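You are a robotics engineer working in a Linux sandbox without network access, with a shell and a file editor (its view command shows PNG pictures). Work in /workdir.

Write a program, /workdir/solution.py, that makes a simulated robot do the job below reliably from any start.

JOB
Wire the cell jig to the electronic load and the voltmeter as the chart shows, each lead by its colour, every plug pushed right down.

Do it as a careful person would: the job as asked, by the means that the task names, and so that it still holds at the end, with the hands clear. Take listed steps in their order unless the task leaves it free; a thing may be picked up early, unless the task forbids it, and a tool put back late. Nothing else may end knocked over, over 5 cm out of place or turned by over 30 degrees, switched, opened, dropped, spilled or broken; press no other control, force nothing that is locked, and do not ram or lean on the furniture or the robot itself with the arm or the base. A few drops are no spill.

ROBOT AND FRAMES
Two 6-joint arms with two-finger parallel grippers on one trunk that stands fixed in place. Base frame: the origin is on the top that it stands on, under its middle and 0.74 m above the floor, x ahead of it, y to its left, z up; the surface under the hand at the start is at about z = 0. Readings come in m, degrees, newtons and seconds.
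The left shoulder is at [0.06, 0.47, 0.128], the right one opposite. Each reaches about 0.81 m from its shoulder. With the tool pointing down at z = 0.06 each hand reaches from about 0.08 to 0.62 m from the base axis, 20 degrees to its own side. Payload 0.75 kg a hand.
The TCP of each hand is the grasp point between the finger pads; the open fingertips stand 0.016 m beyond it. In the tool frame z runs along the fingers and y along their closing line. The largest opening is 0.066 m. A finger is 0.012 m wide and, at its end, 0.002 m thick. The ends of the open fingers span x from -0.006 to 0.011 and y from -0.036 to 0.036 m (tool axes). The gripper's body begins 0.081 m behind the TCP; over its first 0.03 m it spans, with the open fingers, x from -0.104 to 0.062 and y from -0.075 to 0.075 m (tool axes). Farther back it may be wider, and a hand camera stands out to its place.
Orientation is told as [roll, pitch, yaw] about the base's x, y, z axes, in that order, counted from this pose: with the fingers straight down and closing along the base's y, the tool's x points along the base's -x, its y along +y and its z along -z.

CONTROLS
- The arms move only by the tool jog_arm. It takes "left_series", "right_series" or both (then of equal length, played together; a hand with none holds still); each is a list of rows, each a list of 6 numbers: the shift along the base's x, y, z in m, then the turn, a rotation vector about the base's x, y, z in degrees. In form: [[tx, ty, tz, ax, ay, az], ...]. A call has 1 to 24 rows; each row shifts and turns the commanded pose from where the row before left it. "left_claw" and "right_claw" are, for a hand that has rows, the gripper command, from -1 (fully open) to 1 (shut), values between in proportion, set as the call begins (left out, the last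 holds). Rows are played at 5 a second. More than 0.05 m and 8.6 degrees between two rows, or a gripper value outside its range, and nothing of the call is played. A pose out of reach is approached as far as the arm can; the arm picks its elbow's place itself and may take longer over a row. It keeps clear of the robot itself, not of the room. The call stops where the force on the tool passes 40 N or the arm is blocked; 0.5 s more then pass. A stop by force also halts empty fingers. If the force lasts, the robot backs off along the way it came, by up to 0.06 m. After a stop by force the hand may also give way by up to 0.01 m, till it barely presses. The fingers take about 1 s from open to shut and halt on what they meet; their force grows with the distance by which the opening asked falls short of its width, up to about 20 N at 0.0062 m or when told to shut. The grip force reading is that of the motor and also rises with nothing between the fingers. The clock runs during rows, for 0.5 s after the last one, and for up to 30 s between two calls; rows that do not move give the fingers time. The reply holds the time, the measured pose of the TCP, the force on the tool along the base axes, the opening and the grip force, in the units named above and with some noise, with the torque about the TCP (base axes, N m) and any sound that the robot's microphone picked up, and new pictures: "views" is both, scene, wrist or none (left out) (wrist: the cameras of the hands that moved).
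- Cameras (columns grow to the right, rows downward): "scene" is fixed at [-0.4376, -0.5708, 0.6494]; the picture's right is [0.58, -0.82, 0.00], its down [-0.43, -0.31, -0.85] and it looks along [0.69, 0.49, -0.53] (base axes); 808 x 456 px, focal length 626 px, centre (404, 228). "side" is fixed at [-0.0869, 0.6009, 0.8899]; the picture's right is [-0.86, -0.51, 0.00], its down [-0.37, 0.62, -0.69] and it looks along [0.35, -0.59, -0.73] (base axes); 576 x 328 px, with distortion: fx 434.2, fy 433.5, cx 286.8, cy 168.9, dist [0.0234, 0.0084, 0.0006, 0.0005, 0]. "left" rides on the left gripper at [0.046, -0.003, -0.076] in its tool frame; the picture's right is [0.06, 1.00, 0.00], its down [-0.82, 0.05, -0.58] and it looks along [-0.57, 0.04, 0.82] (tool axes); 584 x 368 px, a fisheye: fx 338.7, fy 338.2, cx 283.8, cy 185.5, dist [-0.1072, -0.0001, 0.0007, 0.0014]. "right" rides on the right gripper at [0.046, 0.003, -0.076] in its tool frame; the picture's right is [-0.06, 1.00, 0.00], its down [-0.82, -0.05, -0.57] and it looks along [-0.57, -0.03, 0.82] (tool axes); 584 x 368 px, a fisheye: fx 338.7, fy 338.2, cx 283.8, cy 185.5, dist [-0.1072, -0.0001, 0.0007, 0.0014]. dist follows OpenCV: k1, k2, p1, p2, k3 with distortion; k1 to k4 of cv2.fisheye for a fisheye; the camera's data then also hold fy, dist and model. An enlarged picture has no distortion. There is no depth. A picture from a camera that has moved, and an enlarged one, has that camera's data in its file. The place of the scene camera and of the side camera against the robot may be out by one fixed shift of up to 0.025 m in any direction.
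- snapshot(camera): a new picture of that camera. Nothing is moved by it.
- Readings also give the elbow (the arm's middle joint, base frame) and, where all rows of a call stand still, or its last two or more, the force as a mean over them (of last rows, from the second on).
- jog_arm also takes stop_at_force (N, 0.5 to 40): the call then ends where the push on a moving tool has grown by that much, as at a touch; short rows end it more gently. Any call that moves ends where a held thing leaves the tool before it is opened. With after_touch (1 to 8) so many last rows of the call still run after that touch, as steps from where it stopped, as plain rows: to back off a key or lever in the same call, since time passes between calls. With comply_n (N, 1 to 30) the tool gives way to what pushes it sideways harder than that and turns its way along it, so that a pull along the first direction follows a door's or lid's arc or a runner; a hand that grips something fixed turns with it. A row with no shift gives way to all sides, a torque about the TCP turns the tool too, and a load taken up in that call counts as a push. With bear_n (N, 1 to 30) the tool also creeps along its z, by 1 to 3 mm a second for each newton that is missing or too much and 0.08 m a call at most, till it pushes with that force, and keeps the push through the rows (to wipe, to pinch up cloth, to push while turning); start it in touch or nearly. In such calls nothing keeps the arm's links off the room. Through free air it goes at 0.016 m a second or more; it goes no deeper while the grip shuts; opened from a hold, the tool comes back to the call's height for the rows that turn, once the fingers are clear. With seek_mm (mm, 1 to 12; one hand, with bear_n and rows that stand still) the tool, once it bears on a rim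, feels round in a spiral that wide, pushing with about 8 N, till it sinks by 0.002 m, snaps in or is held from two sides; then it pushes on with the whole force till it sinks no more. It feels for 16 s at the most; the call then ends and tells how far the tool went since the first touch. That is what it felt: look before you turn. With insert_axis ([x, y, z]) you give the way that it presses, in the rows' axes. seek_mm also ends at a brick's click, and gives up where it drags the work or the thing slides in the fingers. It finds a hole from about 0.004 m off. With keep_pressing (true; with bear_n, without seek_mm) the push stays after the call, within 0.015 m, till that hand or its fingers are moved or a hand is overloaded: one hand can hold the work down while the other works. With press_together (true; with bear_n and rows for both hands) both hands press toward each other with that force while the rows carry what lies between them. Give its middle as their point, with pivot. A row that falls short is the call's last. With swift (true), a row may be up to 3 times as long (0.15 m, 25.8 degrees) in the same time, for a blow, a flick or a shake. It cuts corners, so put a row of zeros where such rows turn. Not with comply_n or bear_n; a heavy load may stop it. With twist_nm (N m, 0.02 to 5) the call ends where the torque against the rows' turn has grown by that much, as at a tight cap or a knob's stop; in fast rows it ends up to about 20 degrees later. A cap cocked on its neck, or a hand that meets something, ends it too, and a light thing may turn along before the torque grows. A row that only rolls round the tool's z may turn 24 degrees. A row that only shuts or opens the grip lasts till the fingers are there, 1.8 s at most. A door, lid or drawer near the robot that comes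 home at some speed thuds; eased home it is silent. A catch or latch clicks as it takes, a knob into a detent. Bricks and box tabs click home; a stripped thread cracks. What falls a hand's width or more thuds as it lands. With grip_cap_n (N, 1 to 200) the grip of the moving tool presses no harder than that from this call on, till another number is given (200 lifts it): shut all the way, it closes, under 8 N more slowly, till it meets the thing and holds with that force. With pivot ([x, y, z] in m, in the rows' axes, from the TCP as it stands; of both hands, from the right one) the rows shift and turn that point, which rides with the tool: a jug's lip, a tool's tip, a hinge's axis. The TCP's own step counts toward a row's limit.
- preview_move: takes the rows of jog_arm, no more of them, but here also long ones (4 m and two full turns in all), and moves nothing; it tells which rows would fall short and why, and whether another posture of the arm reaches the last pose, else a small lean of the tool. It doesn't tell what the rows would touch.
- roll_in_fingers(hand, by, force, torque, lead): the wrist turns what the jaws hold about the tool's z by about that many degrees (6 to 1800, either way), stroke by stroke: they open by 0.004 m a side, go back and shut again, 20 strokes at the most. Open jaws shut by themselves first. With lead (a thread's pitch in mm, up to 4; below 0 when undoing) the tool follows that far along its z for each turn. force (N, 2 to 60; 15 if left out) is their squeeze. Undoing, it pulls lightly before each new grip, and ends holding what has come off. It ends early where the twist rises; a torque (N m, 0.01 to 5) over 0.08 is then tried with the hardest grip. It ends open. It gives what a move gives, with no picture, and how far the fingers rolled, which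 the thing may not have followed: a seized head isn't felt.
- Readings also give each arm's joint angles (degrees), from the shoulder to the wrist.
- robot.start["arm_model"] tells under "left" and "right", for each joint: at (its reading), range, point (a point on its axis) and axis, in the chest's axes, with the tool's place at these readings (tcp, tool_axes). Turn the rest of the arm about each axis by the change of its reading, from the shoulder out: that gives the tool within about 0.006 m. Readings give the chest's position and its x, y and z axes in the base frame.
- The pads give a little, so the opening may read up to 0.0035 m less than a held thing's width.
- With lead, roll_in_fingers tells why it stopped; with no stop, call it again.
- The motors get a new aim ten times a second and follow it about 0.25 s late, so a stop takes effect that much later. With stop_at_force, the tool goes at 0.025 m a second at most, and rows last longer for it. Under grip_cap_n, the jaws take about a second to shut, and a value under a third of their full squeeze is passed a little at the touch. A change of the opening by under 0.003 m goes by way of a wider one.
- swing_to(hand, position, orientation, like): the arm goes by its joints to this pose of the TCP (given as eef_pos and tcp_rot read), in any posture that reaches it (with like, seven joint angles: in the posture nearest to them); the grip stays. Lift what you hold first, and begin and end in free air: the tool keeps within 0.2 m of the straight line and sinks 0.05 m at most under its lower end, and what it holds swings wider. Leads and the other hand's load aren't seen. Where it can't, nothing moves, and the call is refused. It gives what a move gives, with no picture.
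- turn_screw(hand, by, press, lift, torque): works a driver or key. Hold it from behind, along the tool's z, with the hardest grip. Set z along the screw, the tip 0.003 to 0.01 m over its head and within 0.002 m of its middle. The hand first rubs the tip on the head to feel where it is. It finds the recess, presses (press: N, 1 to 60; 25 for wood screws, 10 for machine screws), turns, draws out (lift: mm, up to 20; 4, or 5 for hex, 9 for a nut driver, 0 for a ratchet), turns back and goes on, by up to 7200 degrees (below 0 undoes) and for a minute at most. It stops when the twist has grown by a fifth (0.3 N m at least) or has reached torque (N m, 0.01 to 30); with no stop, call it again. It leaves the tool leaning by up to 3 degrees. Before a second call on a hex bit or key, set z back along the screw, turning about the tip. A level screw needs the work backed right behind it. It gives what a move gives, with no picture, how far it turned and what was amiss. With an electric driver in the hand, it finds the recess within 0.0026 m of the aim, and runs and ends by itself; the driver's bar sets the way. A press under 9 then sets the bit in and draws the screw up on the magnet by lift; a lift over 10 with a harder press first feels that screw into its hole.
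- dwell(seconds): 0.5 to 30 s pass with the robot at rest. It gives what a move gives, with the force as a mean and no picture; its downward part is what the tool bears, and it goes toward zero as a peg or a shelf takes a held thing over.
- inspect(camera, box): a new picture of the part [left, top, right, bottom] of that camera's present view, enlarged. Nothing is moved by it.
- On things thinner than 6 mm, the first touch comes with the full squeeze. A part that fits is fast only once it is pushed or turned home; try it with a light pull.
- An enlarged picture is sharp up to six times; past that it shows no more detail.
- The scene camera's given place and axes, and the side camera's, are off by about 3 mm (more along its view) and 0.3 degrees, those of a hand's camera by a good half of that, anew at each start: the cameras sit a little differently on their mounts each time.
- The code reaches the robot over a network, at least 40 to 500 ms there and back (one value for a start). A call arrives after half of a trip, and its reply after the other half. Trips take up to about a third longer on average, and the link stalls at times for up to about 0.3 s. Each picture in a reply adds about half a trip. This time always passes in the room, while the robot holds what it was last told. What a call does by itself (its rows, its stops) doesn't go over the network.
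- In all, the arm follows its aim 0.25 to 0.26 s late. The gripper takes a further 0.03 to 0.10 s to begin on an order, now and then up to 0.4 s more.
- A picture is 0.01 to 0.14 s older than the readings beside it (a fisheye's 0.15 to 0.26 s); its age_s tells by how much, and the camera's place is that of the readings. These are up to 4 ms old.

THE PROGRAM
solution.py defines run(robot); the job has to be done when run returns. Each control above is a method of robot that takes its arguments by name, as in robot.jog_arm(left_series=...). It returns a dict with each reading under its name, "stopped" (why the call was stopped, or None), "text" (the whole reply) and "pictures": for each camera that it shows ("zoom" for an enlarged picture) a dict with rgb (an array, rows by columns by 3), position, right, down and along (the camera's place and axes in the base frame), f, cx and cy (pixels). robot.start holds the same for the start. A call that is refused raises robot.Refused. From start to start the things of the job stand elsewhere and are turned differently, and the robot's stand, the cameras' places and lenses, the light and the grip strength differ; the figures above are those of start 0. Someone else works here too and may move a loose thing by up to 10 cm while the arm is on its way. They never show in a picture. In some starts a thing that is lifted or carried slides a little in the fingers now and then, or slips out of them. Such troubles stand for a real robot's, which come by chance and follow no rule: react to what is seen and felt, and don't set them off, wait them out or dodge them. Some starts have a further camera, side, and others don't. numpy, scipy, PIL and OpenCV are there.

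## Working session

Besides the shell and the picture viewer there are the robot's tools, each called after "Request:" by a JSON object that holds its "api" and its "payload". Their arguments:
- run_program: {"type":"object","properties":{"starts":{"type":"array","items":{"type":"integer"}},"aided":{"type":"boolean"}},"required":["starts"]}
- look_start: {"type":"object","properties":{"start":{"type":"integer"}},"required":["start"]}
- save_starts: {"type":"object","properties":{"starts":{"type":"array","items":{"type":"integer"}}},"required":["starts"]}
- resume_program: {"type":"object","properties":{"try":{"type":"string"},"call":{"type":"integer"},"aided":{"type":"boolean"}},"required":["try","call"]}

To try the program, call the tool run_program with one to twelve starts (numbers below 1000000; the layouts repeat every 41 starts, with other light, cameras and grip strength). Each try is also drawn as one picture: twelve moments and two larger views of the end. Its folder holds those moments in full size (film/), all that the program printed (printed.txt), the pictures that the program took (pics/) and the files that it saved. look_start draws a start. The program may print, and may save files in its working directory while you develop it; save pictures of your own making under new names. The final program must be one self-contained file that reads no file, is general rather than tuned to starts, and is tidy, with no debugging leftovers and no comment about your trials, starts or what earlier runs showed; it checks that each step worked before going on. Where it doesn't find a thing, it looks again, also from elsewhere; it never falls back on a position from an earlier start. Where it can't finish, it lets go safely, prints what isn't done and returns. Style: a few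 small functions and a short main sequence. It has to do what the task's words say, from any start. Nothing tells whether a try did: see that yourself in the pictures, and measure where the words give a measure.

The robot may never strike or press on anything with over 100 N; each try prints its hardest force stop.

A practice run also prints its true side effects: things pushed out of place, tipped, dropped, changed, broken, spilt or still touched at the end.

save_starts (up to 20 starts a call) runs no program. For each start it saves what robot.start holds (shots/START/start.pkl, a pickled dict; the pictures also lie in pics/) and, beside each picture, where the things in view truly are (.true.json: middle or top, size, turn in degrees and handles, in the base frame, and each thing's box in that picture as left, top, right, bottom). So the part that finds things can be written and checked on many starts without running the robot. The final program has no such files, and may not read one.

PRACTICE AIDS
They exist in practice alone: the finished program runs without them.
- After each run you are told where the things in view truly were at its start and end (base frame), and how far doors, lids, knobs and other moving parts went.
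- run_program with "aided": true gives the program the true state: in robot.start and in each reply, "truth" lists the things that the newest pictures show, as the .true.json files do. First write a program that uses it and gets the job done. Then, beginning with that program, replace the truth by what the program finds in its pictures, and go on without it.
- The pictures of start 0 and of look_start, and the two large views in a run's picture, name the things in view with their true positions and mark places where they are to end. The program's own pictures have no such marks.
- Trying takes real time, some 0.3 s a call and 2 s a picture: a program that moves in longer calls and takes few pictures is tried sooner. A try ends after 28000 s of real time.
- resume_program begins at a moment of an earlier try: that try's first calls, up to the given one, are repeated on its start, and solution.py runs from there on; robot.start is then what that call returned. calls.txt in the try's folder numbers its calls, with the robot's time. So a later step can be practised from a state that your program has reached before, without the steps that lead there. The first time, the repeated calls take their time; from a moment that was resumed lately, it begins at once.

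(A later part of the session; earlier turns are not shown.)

Request:
{"api": "run_program", "payload": {"starts": [1,6,7,8], "aided": true}}

```text
start 1: the program ran to its end; ended at 137 s after 115 calls; force stops 1, the hardest at 40 N; side effects: none; picture: runs/011_start1/film.png
truly, at the start (base frame, m): red test lead middle [0.257, -0.024, 0.003]; red banana plug middle [0.254, 0.2, 0.007], turned -97.0 degrees; red banana plug middle [0.26, -0.247, 0.007], turned -98.0 degrees; black test lead middle [0.306, -0.119, 0.003]; black banana plug middle [0.322, 0.099, 0.011], turned -133.0 degrees; black banana plug middle [0.314, -0.34, 0.007], turned 161.0 degrees; yellow test lead middle [0.181, -0.034, 0.003]; yellow banana plug middle [0.203, 0.188, 0.007], turned -103.0 degrees; yellow banana plug middle [0.159, -0.257, 0.007], turned -104.0 degrees; blue test lead middle [0.318, -0.042, 0.004]; blue banana plug middle [0.317, 0.181, 0.007], turned -89.0 degrees; blue banana plug middle [0.327, -0.264, 0.007], turned 115.0 degrees; electronic load middle [0.44, 0.2, 0.023], turned -95.0 degrees; cell test jig middle [0.442, -0.025, 0.029], turned -90.0 degrees; bench voltmeter middle [0.428, -0.233, 0.02], turned -88.0 degrees; wiring chart middle [0.631, -0.007, 0.133], turned -90.0 degrees
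truly, at the end (base frame, m): red test lead middle [0.257, -0.024, 0.003]; red banana plug middle [0.254, 0.2, 0.007], turned -97.0 degrees; red banana plug middle [0.26, -0.247, 0.007], turned -98.0 degrees; black test lead middle [0.375, 0.027, 0.057]; black banana plug middle [0.396, 0.178, 0.059], turned -179.0 degrees; black banana plug middle [0.31, -0.166, 0.007], turned 1.0 degrees; yellow test lead middle [0.181, -0.034, 0.003]; yellow banana plug middle [0.203, 0.188, 0.007], turned -103.0 degrees; yellow banana plug middle [0.159, -0.257, 0.007], turned -104.0 degrees; blue test lead middle [0.32, -0.042, 0.003]; blue banana plug middle [0.317, 0.181, 0.007], turned -99.0 degrees; blue banana plug middle [0.327, -0.266, 0.007], turned -86.0 degrees; green terminal plug middle [0.325, 0.433, 0.019], turned -90.0 degrees; silver knob middle [0.26, 0.473, 0.014], turned 90.0 degrees; cell sensing card middle [0.383, 0.433, 0.026], turned -90.0 degrees; yellow blade fuse middle [0.325, 0.513, 0.018], turned -90.0 degrees
Not done: the red socket of the load has no plug.
Not done: the red socket of the jig has no plug.
Not done: the yellow socket of the jig has no plug.
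Not done: the blue socket of the jig has no plug.
Not done: the black socket of the jig has no plug.
Not done: the blue socket of the voltmeter has no plug.
Not done: the yellow socket of the voltmeter has no plug.

start 6: the program ran to its end; ended at 276 s after 235 calls; force stops 0; side effects: none; picture: runs/011_start6/film.png
truly, at the start (base frame, m): red test lead middle [0.261, 0.17, 0.003]; red banana plug middle [0.284, 0.392, 0.007], turned -103.0 degrees; red banana plug middle [0.238, -0.053, 0.007], turned -103.0 degrees; black test lead middle [0.3, 0.069, 0.003]; black banana plug middle [0.259, 0.287, 0.007], turned 140.0 degrees; black banana plug middle [0.34, -0.15, 0.007], turned 143.0 degrees; yellow test lead middle [0.183, -0.051, 0.003]; yellow banana plug middle [0.224, 0.169, 0.007], turned -108.0 degrees; yellow banana plug middle [0.142, -0.271, 0.007], turned -109.0 degrees; blue test lead middle [0.301, -0.026, 0.004]; blue banana plug middle [0.337, 0.187, 0.007], turned 103.0 degrees; blue banana plug middle [0.325, -0.245, 0.007], turned -46.0 degrees; bench voltmeter middle [0.435, -0.197, 0.02], turned -89.0 degrees; cell test jig middle [0.442, 0.025, 0.029], turned -90.0 degrees; electronic load middle [0.445, 0.22, 0.023], turned -91.0 degrees; wiring chart middle [0.627, -0.011, 0.133], turned -90.0 degrees
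truly, at the end (base frame, m): red test lead middle [0.263, 0.169, 0.003]; red banana plug middle [0.283, 0.392, 0.007], turned 121.0 degrees; red banana plug middle [0.238, -0.053, 0.007], turned -100.0 degrees; black test lead middle [0.459, 0.09, 0.078]; black banana plug middle [0.403, 0.196, 0.058], turned -90.0 degrees; black banana plug middle [0.4, -0.041, 0.046], turned 1.0 degrees; yellow test lead middle [0.183, -0.051, 0.003]; yellow banana plug middle [0.224, 0.169, 0.007], turned -107.0 degrees; yellow banana plug middle [0.142, -0.271, 0.007], turned -106.0 degrees; blue test lead middle [0.384, -0.034, 0.021]; blue banana plug middle [0.338, 0.151, 0.007], turned 140.0 degrees; blue banana plug middle [0.304, -0.174, 0.007], turned 72.0 degrees; green terminal plug middle [0.325, 0.483, 0.019], turned -90.0 degrees; silver knob middle [0.26, 0.523, 0.014], turned 90.0 degrees; cell sensing card middle [0.383, 0.483, 0.026], turned -90.0 degrees; yellow blade fuse middle [0.325, 0.563, 0.018], turned -90.0 degrees
Not done: the red socket of the load has no plug.
Not done: the red socket of the jig has no plug.
Not done: the yellow socket of the jig has no plug.
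Not done: the blue socket of the jig has no plug.
Not done: the blue socket of the voltmeter has no plug.
Not done: the yellow socket of the voltmeter has no plug.

start 7: the program ran to its end; ended at 170 s after 109 calls; force stops 0; side effects: none; picture: runs/011_start7/film.png
truly, at the start (base frame, m): red test lead middle [0.148, -0.065, 0.003]; red banana plug middle [0.149, 0.158, 0.007], turned -98.0 degrees; red banana plug middle [0.147, -0.289, 0.007], turned -99.0 degrees; black test lead middle [0.23, -0.081, 0.003]; black banana plug middle [0.227, 0.142, 0.007], turned -89.0 degrees; black banana plug middle [0.228, -0.305, 0.007], turned -87.0 degrees; yellow test lead middle [0.125, 0.011, 0.003]; yellow banana plug middle [0.137, 0.234, 0.007], turned -101.0 degrees; yellow banana plug middle [0.112, -0.212, 0.007], turned -102.0 degrees; blue test lead middle [0.213, -0.157, 0.003]; blue banana plug middle [0.21, 0.066, 0.007], turned -92.0 degrees; blue banana plug middle [0.219, -0.381, 0.007], turned -96.0 degrees; cell test jig middle [0.342, -0.075, 0.029], turned -90.0 degrees; electronic load middle [0.327, 0.125, 0.023], turned -86.0 degrees; wiring chart middle [0.519, -0.089, 0.133], turned -90.0 degrees; bench voltmeter middle [0.338, -0.283, 0.02], turned -94.0 degrees
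truly, at the end (base frame, m): red test lead middle [0.148, -0.065, 0.003]; red banana plug middle [0.149, 0.158, 0.007], turned -98.0 degrees; red banana plug middle [0.147, -0.289, 0.007], turned -99.0 degrees; black test lead middle [0.296, -0.031, 0.064]; black banana plug middle [0.222, 0.136, 0.007], turned -105.0 degrees; black banana plug middle [0.3, -0.141, 0.046], turned 0.0 degrees; yellow test lead middle [0.125, 0.011, 0.003]; yellow banana plug middle [0.137, 0.234, 0.007], turned -101.0 degrees; yellow banana plug middle [0.112, -0.212, 0.007], turned -102.0 degrees; blue test lead middle [0.215, -0.156, 0.003]; blue banana plug middle [0.21, 0.066, 0.007], turned -110.0 degrees; blue banana plug middle [0.217, -0.38, 0.007], turned -123.0 degrees; cell sensing card middle [0.283, 0.383, 0.026], turned -90.0 degrees; green terminal plug middle [0.225, 0.383, 0.019], turned -90.0 degrees; silver knob middle [0.16, 0.423, 0.014], turned 90.0 degrees; cell sensing card middle [0.345, 0.383, 0.026], turned 90.0 degrees
Not done: the red socket of the load has no plug.
Not done: the black socket of the load has no plug.
Not done: the red socket of the jig has no plug.
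Not done: the yellow socket of the jig has no plug.
Not done: the blue socket of the jig has no plug.
Not done: the blue socket of the voltmeter has no plug.
Not done: the yellow socket of the voltmeter has no plug.

start 8: the program ran to its end; ended at 189 s after 127 calls; force stops 2, the hardest at 46 N; side effects: none; picture: runs/011_start8/film.png
truly, at the start (base frame, m): red test lead middle [0.205, -0.027, 0.003]; red banana plug middle [0.197, 0.196, 0.007], turned -95.0 degrees; red banana plug middle [0.214, -0.251, 0.007], turned -96.0 degrees; black test lead middle [0.288, -0.019, 0.003]; black banana plug middle [0.281, 0.205, 0.007], turned -96.0 degrees; black banana plug middle [0.294, -0.242, 0.007], turned -97.0 degrees; yellow test lead middle [0.169, 0.047, 0.003]; yellow banana plug middle [0.174, 0.27, 0.007], turned -99.0 degrees; yellow banana plug middle [0.163, -0.176, 0.007], turned -100.0 degrees; blue test lead middle [0.249, -0.082, 0.003]; blue banana plug middle [0.238, 0.141, 0.007], turned -95.0 degrees; blue banana plug middle [0.26, -0.305, 0.007], turned -96.0 degrees; bench voltmeter middle [0.387, -0.253, 0.02], turned -94.0 degrees; electronic load middle [0.38, 0.205, 0.023], turned -83.0 degrees; cell test jig middle [0.392, -0.025, 0.029], turned -90.0 degrees; wiring chart middle [0.574, -0.025, 0.133], turned -90.0 degrees
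truly, at the end (base frame, m): red test lead middle [0.205, -0.027, 0.003]; red banana plug middle [0.197, 0.196, 0.007], turned -95.0 degrees; red banana plug middle [0.214, -0.251, 0.007], turned -96.0 degrees; black test lead middle [0.339, 0.06, 0.027]; black banana plug middle [0.262, 0.239, 0.007], turned -91.0 degrees; black banana plug middle [0.275, -0.098, 0.011], turned 49.0 degrees; yellow test lead middle [0.169, 0.047, 0.003]; yellow banana plug middle [0.174, 0.27, 0.007], turned -99.0 degrees; yellow banana plug middle [0.163, -0.176, 0.007], turned -100.0 degrees; blue test lead middle [0.248, -0.082, 0.003]; blue banana plug middle [0.238, 0.141, 0.007], turned -112.0 degrees; blue banana plug middle [0.26, -0.305, 0.007], turned -96.0 degrees; green terminal plug middle [0.275, 0.433, 0.019], turned -90.0 degrees; cell sensing card middle [0.333, 0.433, 0.026], turned -90.0 degrees; silver knob middle [0.21, 0.473, 0.014], turned 90.0 degrees; bench voltmeter middle [0.387, -0.253, 0.02], turned -94.0 degrees
Not done: the red socket of the load has no plug.
Not done: the black socket of the load has no plug.
Not done: the red socket of the jig has no plug.
Not done: the yellow socket of the jig has no plug.
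Not done: the blue socket of the jig has no plug.
Not done: the black socket of the jig has no plug.
Not done: the blue socket of the voltmeter has no plug.
Not done: the yellow socket of the voltmeter has no plug.
```

```bash
cd /workdir; cat > dev/brief.sh <<'EOF'
for d in /workdir/runs/$1_start*; do echo "== $(basename $d)"; grep -E "${2:-SETBACK|END|!! stop|short|DONE|panel|lay down}" $d/log.txt | sed 's/  */ /g; s/ (the readings.*//; s/the \([a-z]*\) socket of the/\1/' | cut -c1-${3:-230}; done
EOF
cat > dev/part.sh <<'EOF'
awk -v a=$2 -v b=$3 '$1>=a && $1<=b' /workdir/runs/$1/log${4:-}.txt | sed 's/  */ /g; s/\[ /[/g' | cut -d' ' -f2,4- | cut -c1-200
EOF
bash dev/brief.sh 011
```

```text
== 011_start1
 34 41.3 SETBACK lost sight of the black ring
 34 41.3 lay down at [310.0 -180.0 6.9] ypr[-92 0.0 0.0]
 86 98.8 DONE black load
 101 117.3 SETBACK lost sight of the black plug
 112 132.2 mv r 3 [310.2 -157.3 12.4] trail [-4.4 -15.4 20.2] F [3.2 2.9 1.3] w 29.7 q [ 59 45 72 -15 103 -21] !! stopped in row 3 (right hand): the force on the tool passed its limit at 40 N
 112 132.2 SETBACK the right arm did not get where it was sent
 115 137.1 END wall 313 cpu 15
== 011_start6
 39 50.6 on the panel; beyond [-0.1]
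 50 59.1 on the panel; beyond [-1.0]
 59 66.4 on the panel; beyond [-0.3]
 68 73.7 on the panel; beyond [-0.2]
 77 80.8 on the panel; beyond [-0.3]
 78 82.1 SETBACK the pin did not find black load
 78 82.1 lay down at [160.0 120.0 6.9] ypr[125 0.0 0.0]
 119 131.8 DONE black load
 148 168.5 on the panel; beyond [-0.2]
 169 186.0 DONE black jig
 201 223.3 SETBACK lost sight of the blue ring
 201 223.3 lay down at [310.0 -150.0 6.9] ypr[-96 0.0 0.0]
 229 262.8 SETBACK lost sight of the blue ring
 229 262.8 lay down at [310.0 -150.0 6.9] ypr[-96 0.0 0.0]
 235 276.4 END wall 755 cpu 21
== 011_start7
 50 77.4 on the panel; beyond [0.0]
 73 103.6 DONE black jig
 86 126.3 SETBACK lost sight of the black plug
 96 144.8 SETBACK lost sight of the black plug
 106 162.8 SETBACK lost sight of the black plug
 109 169.8 END wall 331 cpu 13
== 011_start8
 32 50.1 mv r 1 [285.7 -236.1 17.1] trail [-8.5 -1.6 14.0] F [3.1 7.3 2.3] w 15.0 q [ 63 25 108 -29 78 -25] !! stopped in row 1 (right hand): the force on the tool passed its limit at 40 N
 32 50.1 SETBACK the right arm did not get where it was sent
 53 83.3 mv r 1 [283.1 -238.0 17.4] trail [-6.8 -4.1 13.7] F [0.3 1.3 0.7] w 28.2 q [ 64 24 110 -31 78 -26] !! stopped in row 1 (right hand): the force on the tool passed its limit at 46 N
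 53 83.3 SETBACK the right arm did not get where it was sent
 84 131.2 on the panel; beyond [-0.2]
 93 141.4 on the panel; beyond [-0.1]
 102 151.5 on the panel; beyond [-0.2]
 111 161.5 on the panel; beyond [-0.2]
 120 171.9 on the panel; beyond [0.0]
 121 173.8 SETBACK the pin did not find black jig
 121 173.8 lay down at [280.0 -90.0 6.9] ypr[-88 0.0 0.0]
 127 188.5 END wall 405 cpu 15
```

View /workdir/runs/011_start6/film.png

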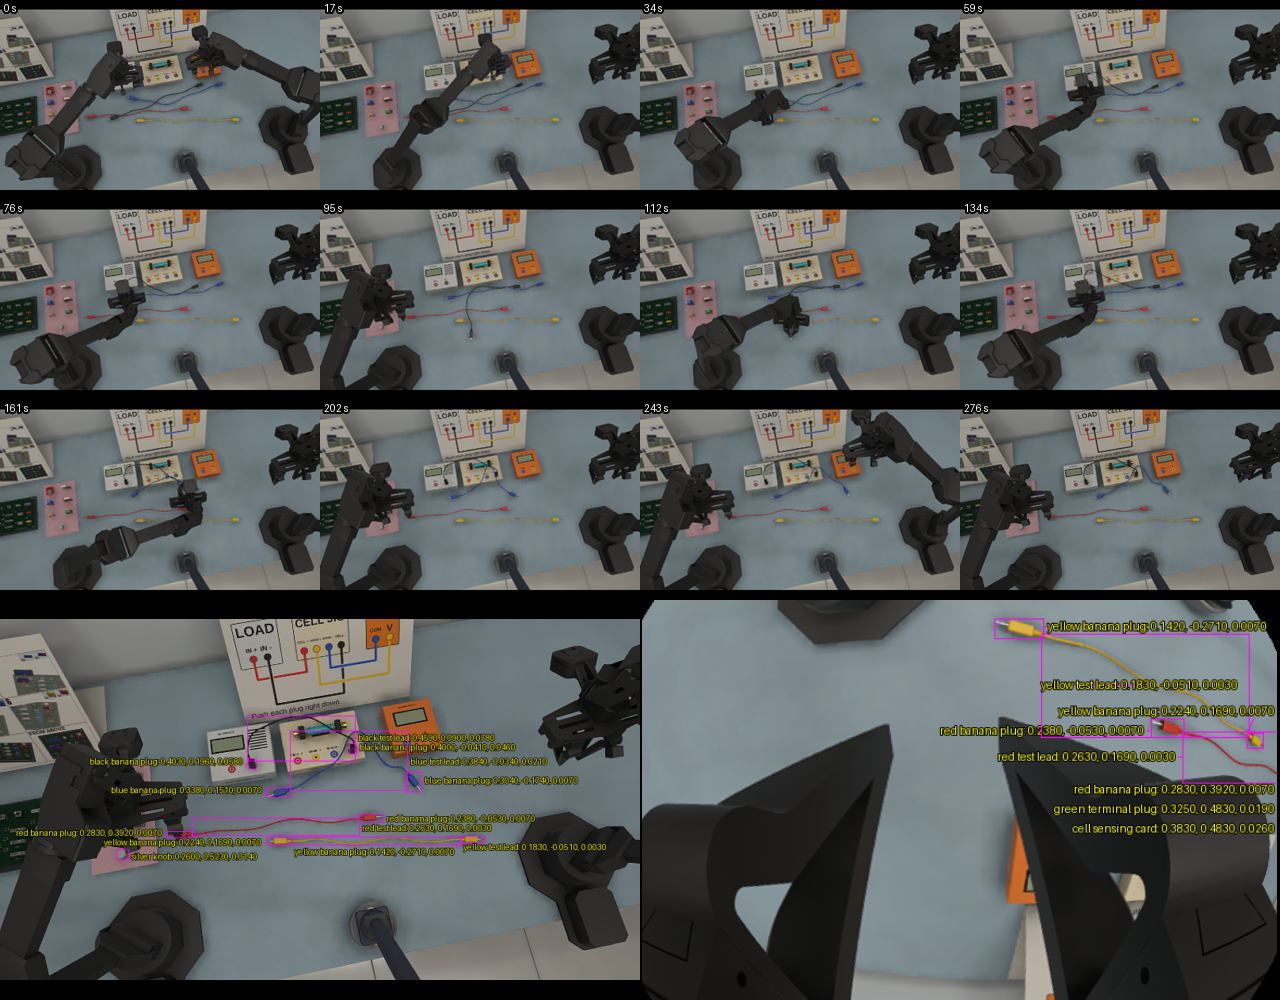

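```bash
cd /workdir && ls && wc -l src/* && cat src/a_head.py src/b_arm.py
```

```text
build.py
dev
pics
runs
shots
solution.py
src
start0
   77 src/a_head.py
  105 src/b_arm.py
  220 src/c_sight.py
  180 src/d_bench.py
  121 src/e_plan.py
  228 src/f_work.py
   38 src/z_dev.py
  969 total
"""Wire the cell jig to the electronic load and the voltmeter with four banana leads.

A lying plug is taken with the hand leaning back, so that a quarter turn stands it upright.
The hand camera then measures plug and socket ring together and steers the pin into the hole.
"""
import itertools
from contextlib import suppress
from dataclasses import dataclass

import cv2
import numpy as np
from scipy import ndimage
from scipy.spatial.transform import Rotation

UP = np.array([0.0, 0.0, 1.0])
TOOL_DOWN = np.diag([-1.0, 1.0, -1.0])


# ---------------------------------------------------------------- geometry

def unit(v):
    return v / np.linalg.norm(v, axis=-1, keepdims=True)


def about(axis, degrees):
    """Rotation matrix about the x, y or z axis."""
    i, j = {"x": (1, 2), "y": (2, 0), "z": (0, 1)}[axis]
    c, s = np.cos(np.radians(degrees)), np.sin(np.radians(degrees))
    m = np.eye(3)
    m[i, i], m[i, j], m[j, i], m[j, j] = c, -s, s, c
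    return m


def turn_between(a, b):
    """Rotation vector in degrees that takes the axes a to the axes b."""
    return Rotation.from_matrix(b @ a.T).as_rotvec(degrees=True)


def swing(a, b):
    """The smallest rotation that takes the direction a to the direction b."""
    return Rotation.align_vectors([b], [a])[0].as_matrix()


def heading(v):
    return np.degrees(np.arctan2(v[1], v[0]))


def tool_axes(azimuth, pitch):
    """Fingers toward the azimuth, `pitch` degrees below level: 90 is down, more leans back."""
    return about("z", azimuth) @ about("y", pitch - 90) @ TOOL_DOWN


@dataclass
class Pose:
    p: np.ndarray
    R: np.ndarray

    def __matmul__(self, other):
        return Pose(self.p + self.R @ other.p, self.R @ other.R)

    def inverse(self):
        return Pose(-self.p @ self.R, self.R.T)

    def shifted(self, shift):
        return Pose(self.p + shift, self.R)

    def to_base(self, points):
        return self.p + np.asarray(points) @ self.R.T

    def to_local(self, points):
        return (np.asarray(points) - self.p) @ self.R


class Setback(Exception):
    """A step did not work out."""


# ---------------------------------------------------------------- arms

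UPPER_ARM, UPPER_ARM_LEAN, FOREARM, HAND = 0.3059, 11.23, 0.3, 0.1997
WRIST_TO_TOOL = about("y", 90)
JOINT_LOW = np.array([-172, -100, 18, -172, 0, -173])
JOINT_HIGH = np.array([172, 68, 160, 172, 123, 173])
STICTION = np.array([0.06, 0.45, 0.25, 0, 0, 0])  # degrees by which friction lets a joint trail its aim
FULL_OPENING = 0.066


class Arm:
    """One arm: its readings, the pose it was last told (`aim`) and its moves."""

    def __init__(self, robot, name):
        self.robot, self.name = robot, name
        self.side = 1 if name == "left" else -1
        self.shoulder = np.add(robot.start["chest position"], robot.start["arm_model"][name]["point"][1])
        self.read(robot.start)
        self.aim, self.windup = self.pose, np.zeros(6)

    def read(self, reply):
        turn = Rotation.from_euler("xyz", reply[self.name + "_tcp_rot"], degrees=True)
        self.pose = Pose(np.array(reply[self.name + "_eef_pos"]), turn.as_matrix() @ TOOL_DOWN)
        self.joints = np.delete(reply[self.name + "_joint angles"], 2)
        self.joints[[0, 3, 5]] *= -self.side
        self.width = reply[self.name + "_width"]
        self.force = np.array(reply[self.name + "_force"])
        self.heard = str(reply.get("heard", ""))
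        self.reply = reply  #dev

    def elbow_at(self, q):
        return self.shoulder + about("z", q[0]) @ about("y", q[1] + UPPER_ARM_LEAN) @ UP * UPPER_ARM

    def pose_at(self, q):
        forearm = about("z", q[0]) @ about("y", q[1] + q[2] - 90)
        axes = forearm @ about("x", q[3]) @ about("y", q[4]) @ about("x", q[5]) @ WRIST_TO_TOOL
        return Pose(self.elbow_at(q) + FOREARM * forearm[:, 0] + HAND * axes[:, 2], axes)

    def angles(self, pose):
        """Joint angles for a pose of the TCP, whether within the joints' ranges or not."""
        wrist = pose.p - HAND * pose.R[:, 2] - self.shoulder
        span = np.linalg.norm(wrist)
        rise = np.degrees(np.arcsin(wrist[2] / span))
        upper, fore = (np.degrees(np.arccos(np.clip((span ** 2 + a ** 2 - b ** 2) / (2 * span * a), -1, 1)))
                       for a, b in ((UPPER_ARM, FOREARM), (FOREARM, UPPER_ARM)))
        waist, shoulder = heading(wrist), 90 - rise - upper - UPPER_ARM_LEAN
        rest = (about("z", waist) @ about("y", fore - rise)).T @ pose.R @ WRIST_TO_TOOL.T
        hand = (np.arctan2(rest[1, 0], -rest[2, 0]), np.arccos(np.clip(rest[0, 0], -1, 1)),
                np.arctan2(rest[0, 1], rest[0, 2]))
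        return np.r_[waist, shoulder, fore - rise + 90 - shoulder, np.degrees(hand)]

    def margin(self, pose):
        """Degrees left to the nearest joint limit; below 0 the pose is out of reach."""
        q = self.angles(pose)
        return np.minimum(q - JOINT_LOW, JOINT_HIGH - q).min()

    def play(self, poses, opening=None):
        """Lead the aim through the poses. After a stop, or a row that falls short, the aim is where the tool is."""
        claw = {} if opening is None else {self.name + "_claw": 1 - 2 * opening / FULL_OPENING}
        for first in range(0, len(poses), 24):
            legs = list(itertools.pairwise([poses[first - 1] if first else self.aim] + poses[first:first + 24]))
            rows = [np.r_[b.p - a.p, turn_between(a.R, b.R)].tolist() for a, b in legs]
            reply = self.robot.jog_arm(**{self.name + "_series": rows}, **claw)
            self.read(reply)
            for a, b in legs:
                self.aim, self.windup = b, np.clip(self.windup + self.angles(b) - self.angles(a), -STICTION, STICTION)
            note_move(self, reply, len(rows))  #dev
            if reply["stopped"] or "short" in reply["text"]:
                missed, self.aim = np.linalg.norm(poses[-1].p - self.pose.p), self.pose
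                if reply["stopped"] or missed > 0.04:
                    raise Setback(f"the {self.name} arm did not get where it was sent")
                return

    def line(self, start, goal, step):
        """Poses along a straight line. A wide turn goes the way that the joints can follow."""
        turn = turn_between(start.R, goal.R)
        q0, q1 = self.angles(start), self.angles(goal)
        for count in itertools.count(1 + int(np.linalg.norm(goal.p - start.p) / step)):
            poses = [Pose(start.p + t * (goal.p - start.p),
                          self.pose_at(q0 + t * (q1 - q0)).R if np.linalg.norm(turn) > 25
                          else Rotation.from_rotvec(t * turn, degrees=True).as_matrix() @ start.R)
                     for t in np.arange(1, count + 1) / count]
            if all(np.linalg.norm(turn_between(a.R, b.R)) < 8.4 for a, b in zip([start] + poses, poses)):
                return poses

    def move(self, *goals, step=0.04, opening=None):
        legs = zip((self.aim,) + goals, goals)
        self.play([pose for a, b in legs for pose in self.line(a, b, step)], opening)

    def steer(self, goal, step=0.015, opening=None):
        """A short, exact move: it allows for the present sag and for the friction of joints that turn back."""
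        aim = Pose(goal.p + self.aim.p - self.pose.p, goal.R @ self.pose.R.T @ self.aim.R)
        windup = STICTION * np.tanh((self.angles(goal) - self.angles(self.pose)) / 0.1)
        if self.margin(aim) > -5:
            aim = self.pose_at(self.angles(aim) + windup - self.windup)
        self.move(aim, step=step, opening=opening)

    def grip(self, opening):
        self.play([self.aim], opening)

    def look(self, box):
        note_look(self)  #dev
        return View(self.robot.inspect(camera=self.name, box=list(box))["pictures"]["zoom"])
```

```bash
cd /workdir && cat src/c_sight.py
```

```text
# ---------------------------------------------------------------- sight

# Plug frame: origin in the middle of the body, x toward the pin, z up when it lies on the bench.
BODY, ROUNDING = np.array([0.030, 0.0139, 0.0139]), 0.0024
TIP, TIP_RADIUS, PIN_RADIUS = 0.032, 0.0016, 0.002
BOOT_END, BOOT_RADII = 0.0253, (0.0045, 0.003)
RING_RADIUS = 0.0096


class View:
    """A picture without distortion, and the pose of the camera that took it."""

    def __init__(self, picture):
        self.rgb = picture["rgb"].astype(np.float32)
        self.f, self.centre = picture["f"], np.array([picture["cx"], picture["cy"]]) - 0.5
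        axes = Rotation.from_matrix(np.transpose([picture[k] for k in ("right", "down", "along")]))
        self.eye = Pose(np.array(picture["position"]), axes.as_matrix())

    def pixel(self, points):
        local = self.eye.to_local(points)
        return local[..., :2] / np.maximum(local[..., 2:], 1e-3) * self.f + self.centre

    def holds(self, pixels):
        return np.all((pixels > 2) & (pixels < np.array(self.rgb.shape[1::-1]) - 3), axis=-1)

    def onto(self, point, height):
        """Where the line of sight through the point meets that height."""
        ray = point - self.eye.p
        return self.eye.p + ray * (height - self.eye.p[2]) / ray[2]

    def sample(self, pixels):
        columns, rows = np.moveaxis(pixels.astype(np.float32), -1, 0)
        return cv2.remap(self.rgb, columns, rows, cv2.INTER_CUBIC, borderMode=cv2.BORDER_REPLICATE).clip(0)


def tone(rgb, colour):
    """Grows with the likeness to a lead's colour; its differences hardly depend on the light."""
    r, g, b = np.moveaxis(np.log(rgb + 8), -1, 0)
    if colour == "red":
        return r - g - 0.5 * np.maximum(g - b, 0)
    if colour == "yellow":
        return g - b - 2 * np.maximum(r - g - 0.2, 0)
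    if colour == "blue":
        return b - (r + g) / 2
    return 0.6 * np.min([r, g, b], axis=0) - 1.6 * np.max([r, g, b], axis=0)


def circle(radius, count):
    angles = np.linspace(0, 2 * np.pi, count, endpoint=False)
    return radius * np.c_[np.cos(angles), np.sin(angles), np.zeros(count)]


class RingShape:
    """The coloured ring round a socket."""
    name = "ring"
    inside, outside = circle(0.007, 12), circle(0.0135, 12)
    headings, rolls, slack = [0], [0], (20, 20, 20, 4, 4, 1)

    @staticmethod
    def outline(eye):
        """Points of the outline as seen from the eye, their outward normals, and which are bare metal."""
        points = circle(RING_RADIUS, 90)
        return points, unit(np.cross(np.cross(UP, points), eye - points)), np.zeros(90, bool)


class PlugShape:
    """A banana plug: pin, rounded body and tapered boot."""
    name = "plug"
    inside = np.array([(x, y, 0) for x in (-11, -4, 4, 11) for y in (-4, 4)] + [(x, 0, 0) for x in (-18, -20, -22, -24)]) / 1000
    outside = np.array([(x, s * y, 0) for x, y in ((-25, 9), (-11, 12), (0, 12), (11, 12), (20, 3), (23, 2)) for s in (-1, 1)]) / 1000
    headings, rolls, slack = range(0, 360, 10), [0, 30, -30], (20, 20, 20, 3, 5, 30)

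    @staticmethod
    def body_outline(eye):
        corners = np.array(list(itertools.product((-1, 1), repeat=3))) * (BODY / 2 - ROUNDING)
        seen = (corners - eye) @ swing(UP, -eye)
        starts = corners[cv2.convexHull((seen[:, :2] / seen[:, 2:]).astype(np.float32), returnPoints=False)[:, 0]]
        ends = np.roll(starts, -1, axis=0)
        normals = unit(np.cross(starts - eye, ends - eye))
        normals *= np.sign(normals @ eye)[:, None]
        for a, b, normal, following in zip(starts, ends, normals, np.roll(normals, -1, axis=0)):
            for t in middles(np.linalg.norm(np.cross(b - a, unit(eye))) / 0.0008):
                yield a + t * (b - a) + ROUNDING * normal, normal
            for t in middles(3 * np.linalg.norm(following - normal)):
                between = unit(normal + t * (following - normal))
                yield b + ROUNDING * between, between

    @classmethod
    def outline(cls, eye):
        axis, near = np.array([1.0, 0, 0]), unit(eye * [0, 1, 1])
        side = np.cross(axis, near)
        marks = [(point, normal, False) for point, normal in cls.body_outline(eye)
                 if abs(point @ side) > 1.1 * (PIN_RADIUS if normal[0] > 0 else BOOT_RADII[0])]
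        for out in (-side, side):
            a, b = out * BOOT_RADII[0] - axis * BODY[0] / 2, out * BOOT_RADII[1] - axis * BOOT_END
            normal = unit(np.cross(a - eye, b - eye))
            marks += [(a + t * (b - a), normal * np.sign(normal @ out), False) for t in np.linspace(0.3, 0.85, 5)]
            for angle in (0.9, 1.0, 1.1):
                rim = BOOT_RADII[1] * (np.sin(angle) * out + np.cos(angle) * np.sign(eye[0] + BOOT_END) * near)
                marks.append((rim - axis * BOOT_END, unit(np.cross(side, eye - rim + axis * BOOT_END)), False))
            marks += [(axis * x + out * PIN_RADIUS, out, True) for x in np.linspace(0.021, 0.029, 5)]
        ball = axis * (TIP - TIP_RADIUS)
        for angle in np.linspace(-0.8, 0.8, 9):
            normal = np.cos(angle) * unit(np.cross(side, ball - eye)) + np.sin(angle) * side
            marks.append((ball + TIP_RADIUS * normal, normal, True))
        return map(np.array, zip(*marks))


def middles(count):
    """The middles of so many equal parts of 0..1."""
    return (np.arange(int(count)) + 0.5) / max(int(count), 1)


def match(view, shape, colour, plane, span):
    """Poses in a plane, up to `span` from its origin, where the picture has the shape's colour pattern."""
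    cell = 0.0015
    steps = np.arange(-span - 0.03, span + 0.03, cell)
    grid = plane.to_base(np.stack(np.meshgrid(steps, steps, [0], indexing="ij"), axis=-1)[:, :, 0])
    pixels = view.pixel(grid)
    tones = cv2.GaussianBlur(tone(view.sample(pixels), colour), (0, 0), 0.6)
    usable = view.holds(pixels) & (np.linalg.norm(grid - plane.p, axis=-1) < span)
    relief = cv2.morphologyEx(tones, cv2.MORPH_TOPHAT, np.ones((17, 17), np.uint8))
    cells = np.argwhere(usable & (cv2.blur(relief, (9, 9)) > 0.1))
    scores = np.zeros(tones.shape + (len(shape.headings),))
    for k, angle in enumerate(shape.headings):
        inside, outside = (ndimage.map_coordinates(tones, (cells[:, None] + (points @ about("z", angle).T)[:, :2] / cell).T, order=1)
                           for points in (shape.inside, shape.outside))
        contrast = np.sort(inside, axis=0)[:4].mean(axis=0) - np.sort(outside, axis=0)[-4:].mean(axis=0)
        scores[cells[:, 0], cells[:, 1], k] = contrast
    best = scores.max(axis=2)
    peaks = np.argwhere((best > 0.12) & (best == ndimage.maximum_filter(best, 17)))
    return [(Pose(grid[i, j], plane.R @ about("z", shape.headings[scores[i, j].argmax()])), best[i, j]) for i, j in peaks]


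def edge_offsets(view, points, normals, metal, colour, reach):
    """How far outside each outline point the picture has its edge, where it has one; and pixels per metre."""
    pixels, across = view.pixel(points), (normals @ view.eye.R)[:, :2]
    scale = view.f / (view.eye.to_local(points)[:, 2] * np.linalg.norm(across, axis=1))
    across = unit(across)[:, None]
    half = int(2 * np.clip(reach * np.median(scale), 2.5, 60))
    steps = np.arange(-half - 6, half + 7) / 2
    line = pixels[:, None] + steps[:, None] * across
    profile = np.mean([view.sample(line + k * across[..., ::-1] * [-1, 1]) for k in (-1, 0, 1)], axis=0)
    tones, steps = tone(profile, colour), steps[6:-6]
    drop = np.where(metal[:, None], 0.4, tones[:, :-12] - tones[:, 12:]).clip(0, 0.4)
    slope = np.linalg.norm(ndimage.gaussian_filter1d(profile, 2, axis=1, order=1), axis=2)
    before, here, after = slope[:, 5:-7], slope[:, 6:-6], slope[:, 7:-5]
    peak = (here >= before) & (here > after)
    score = peak * here * drop / (profile.mean(axis=2)[:, 6:-6] + 20) * np.exp(-2 * (steps / half) ** 2)
    i, j = np.arange(len(points)), score.argmax(axis=1)
    offsets = steps[j] + 0.25 * (before - after)[i, j] / np.minimum((before - 2 * here + after)[i, j], -1e-6)
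    behind = profile[i, j + 12].max(axis=1)
    found = (peak[i, j] & (drop[i, j] > 0.15) & (here[i, j] > 1 + metal) & view.holds(pixels)
             & (behind > 0.4 * np.percentile(behind, 80) + 12))
    return np.where(found, offsets / scale, 0), found, np.median(scale)


def fit(view, shape, colour, guess, slack):
    """Lay the shape's outline on the picture's edges; gives its pose and the share of it that agrees.

    `slack` is how far it may shift along its axes (mm) and turn about them (degrees).
    """
    pose, prior = guess, np.diag(np.r_[np.divide(slack[:3], 1000), np.radians(slack[3:])] ** -2.0)
    for reach in np.minimum([5, 3, 2, 1, 0.5, 0, 0], slack[0]) / 1000:
        points, normals, metal = shape.outline(pose.to_local(view.eye.p))
        offsets, found, scale = edge_offsets(view, pose.to_base(points), normals @ pose.R.T, metal, colour, reach)
        noise, weights = max(reach / 4, 0.5 / scale, 0.00008), found.astype(float)
        slopes = np.c_[normals, np.cross(points, normals)]
        back = np.r_[pose.to_local(guess.p), np.radians(turn_between(pose.R, guess.R)) @ pose.R]
        for _ in range(5):
            weighted = slopes.T * weights / (2 * noise) ** 2
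            step = np.linalg.solve(weighted @ slopes + prior, weighted @ offsets + prior @ back)
            weights = found / (1 + ((offsets - slopes @ step) / noise) ** 2)
        pose = pose @ Pose(step[:3], Rotation.from_rotvec(step[3:]).as_matrix())
    return pose, weights.mean()


def best_fit(view, shape, colour, guesses, slack):
    """The best fit from any of the guesses, each also tried in the shape's other attitudes."""
    best = (None, 0)
    for roll, guess in itertools.product(shape.rolls, guesses):
        if best[1] < 0.75:
            best = max(best, fit(view, shape, colour, Pose(guess.p, guess.R @ about("x", roll)), slack), key=lambda item: item[1])
    return best


def sightings(view, shape, colour, plane, span, least):
    """The poses of all things of that shape and colour near a plane, the clearest first."""
    found = []
    for guess, contrast in match(view, shape, colour, plane, span):
        if contrast > 0.25:
            pose, agreement = best_fit(view, shape, colour, [guess], shape.slack)
            if agreement > least:
                found.append((contrast * agreement ** 2, pose))
                note_fit(view, shape, pose, contrast, agreement)  #dev
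    return [pose for _, pose in sorted(found, key=lambda item: -item[0])]


def track(view, shape, colour, last, span, slack=None, least=0.4):
    """The present pose of a thing that was at `last`, give or take `span`."""
    matches = sorted(match(view, shape, colour, last, span), key=lambda item: -item[1]) if span else []
    pose, agreement = best_fit(view, shape, colour, [last] + [guess for guess, _ in matches[:4]], slack or shape.slack)
    if pose is not None: note_fit(view, shape, pose, 0, agreement); pose.q = agreement  #dev
    note("    track", shape.name, colour, "%.2f" % agreement, *([mm(pose.p), angles(pose), "moved", mm(pose.p - last.p)] if pose else []), level=2)  #dev
    if agreement < least:
        raise Setback(f"lost sight of the {colour} {shape.name}")
    return pose


def has_cable(view, colour, plug):
    """Whether a cable of the plug's colour leaves its boot."""
    strips = np.array([[(-x, y, 0) for x in np.linspace(0.003, 0.024, 8)] for y in (0, -0.006, 0.006)])
    for bend, droop in itertools.product(range(-40, 41, 5), (-15, 0, 15)):
        points = strips @ (about("z", bend) @ about("y", droop)).T - [BOOT_END, 0, 0]
        middle, left, right = tone(view.sample(view.pixel(plug.to_base(points))), colour)
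        if np.percentile(middle - np.maximum(left, right), 30) > 0.2:
            return True
    return False
```

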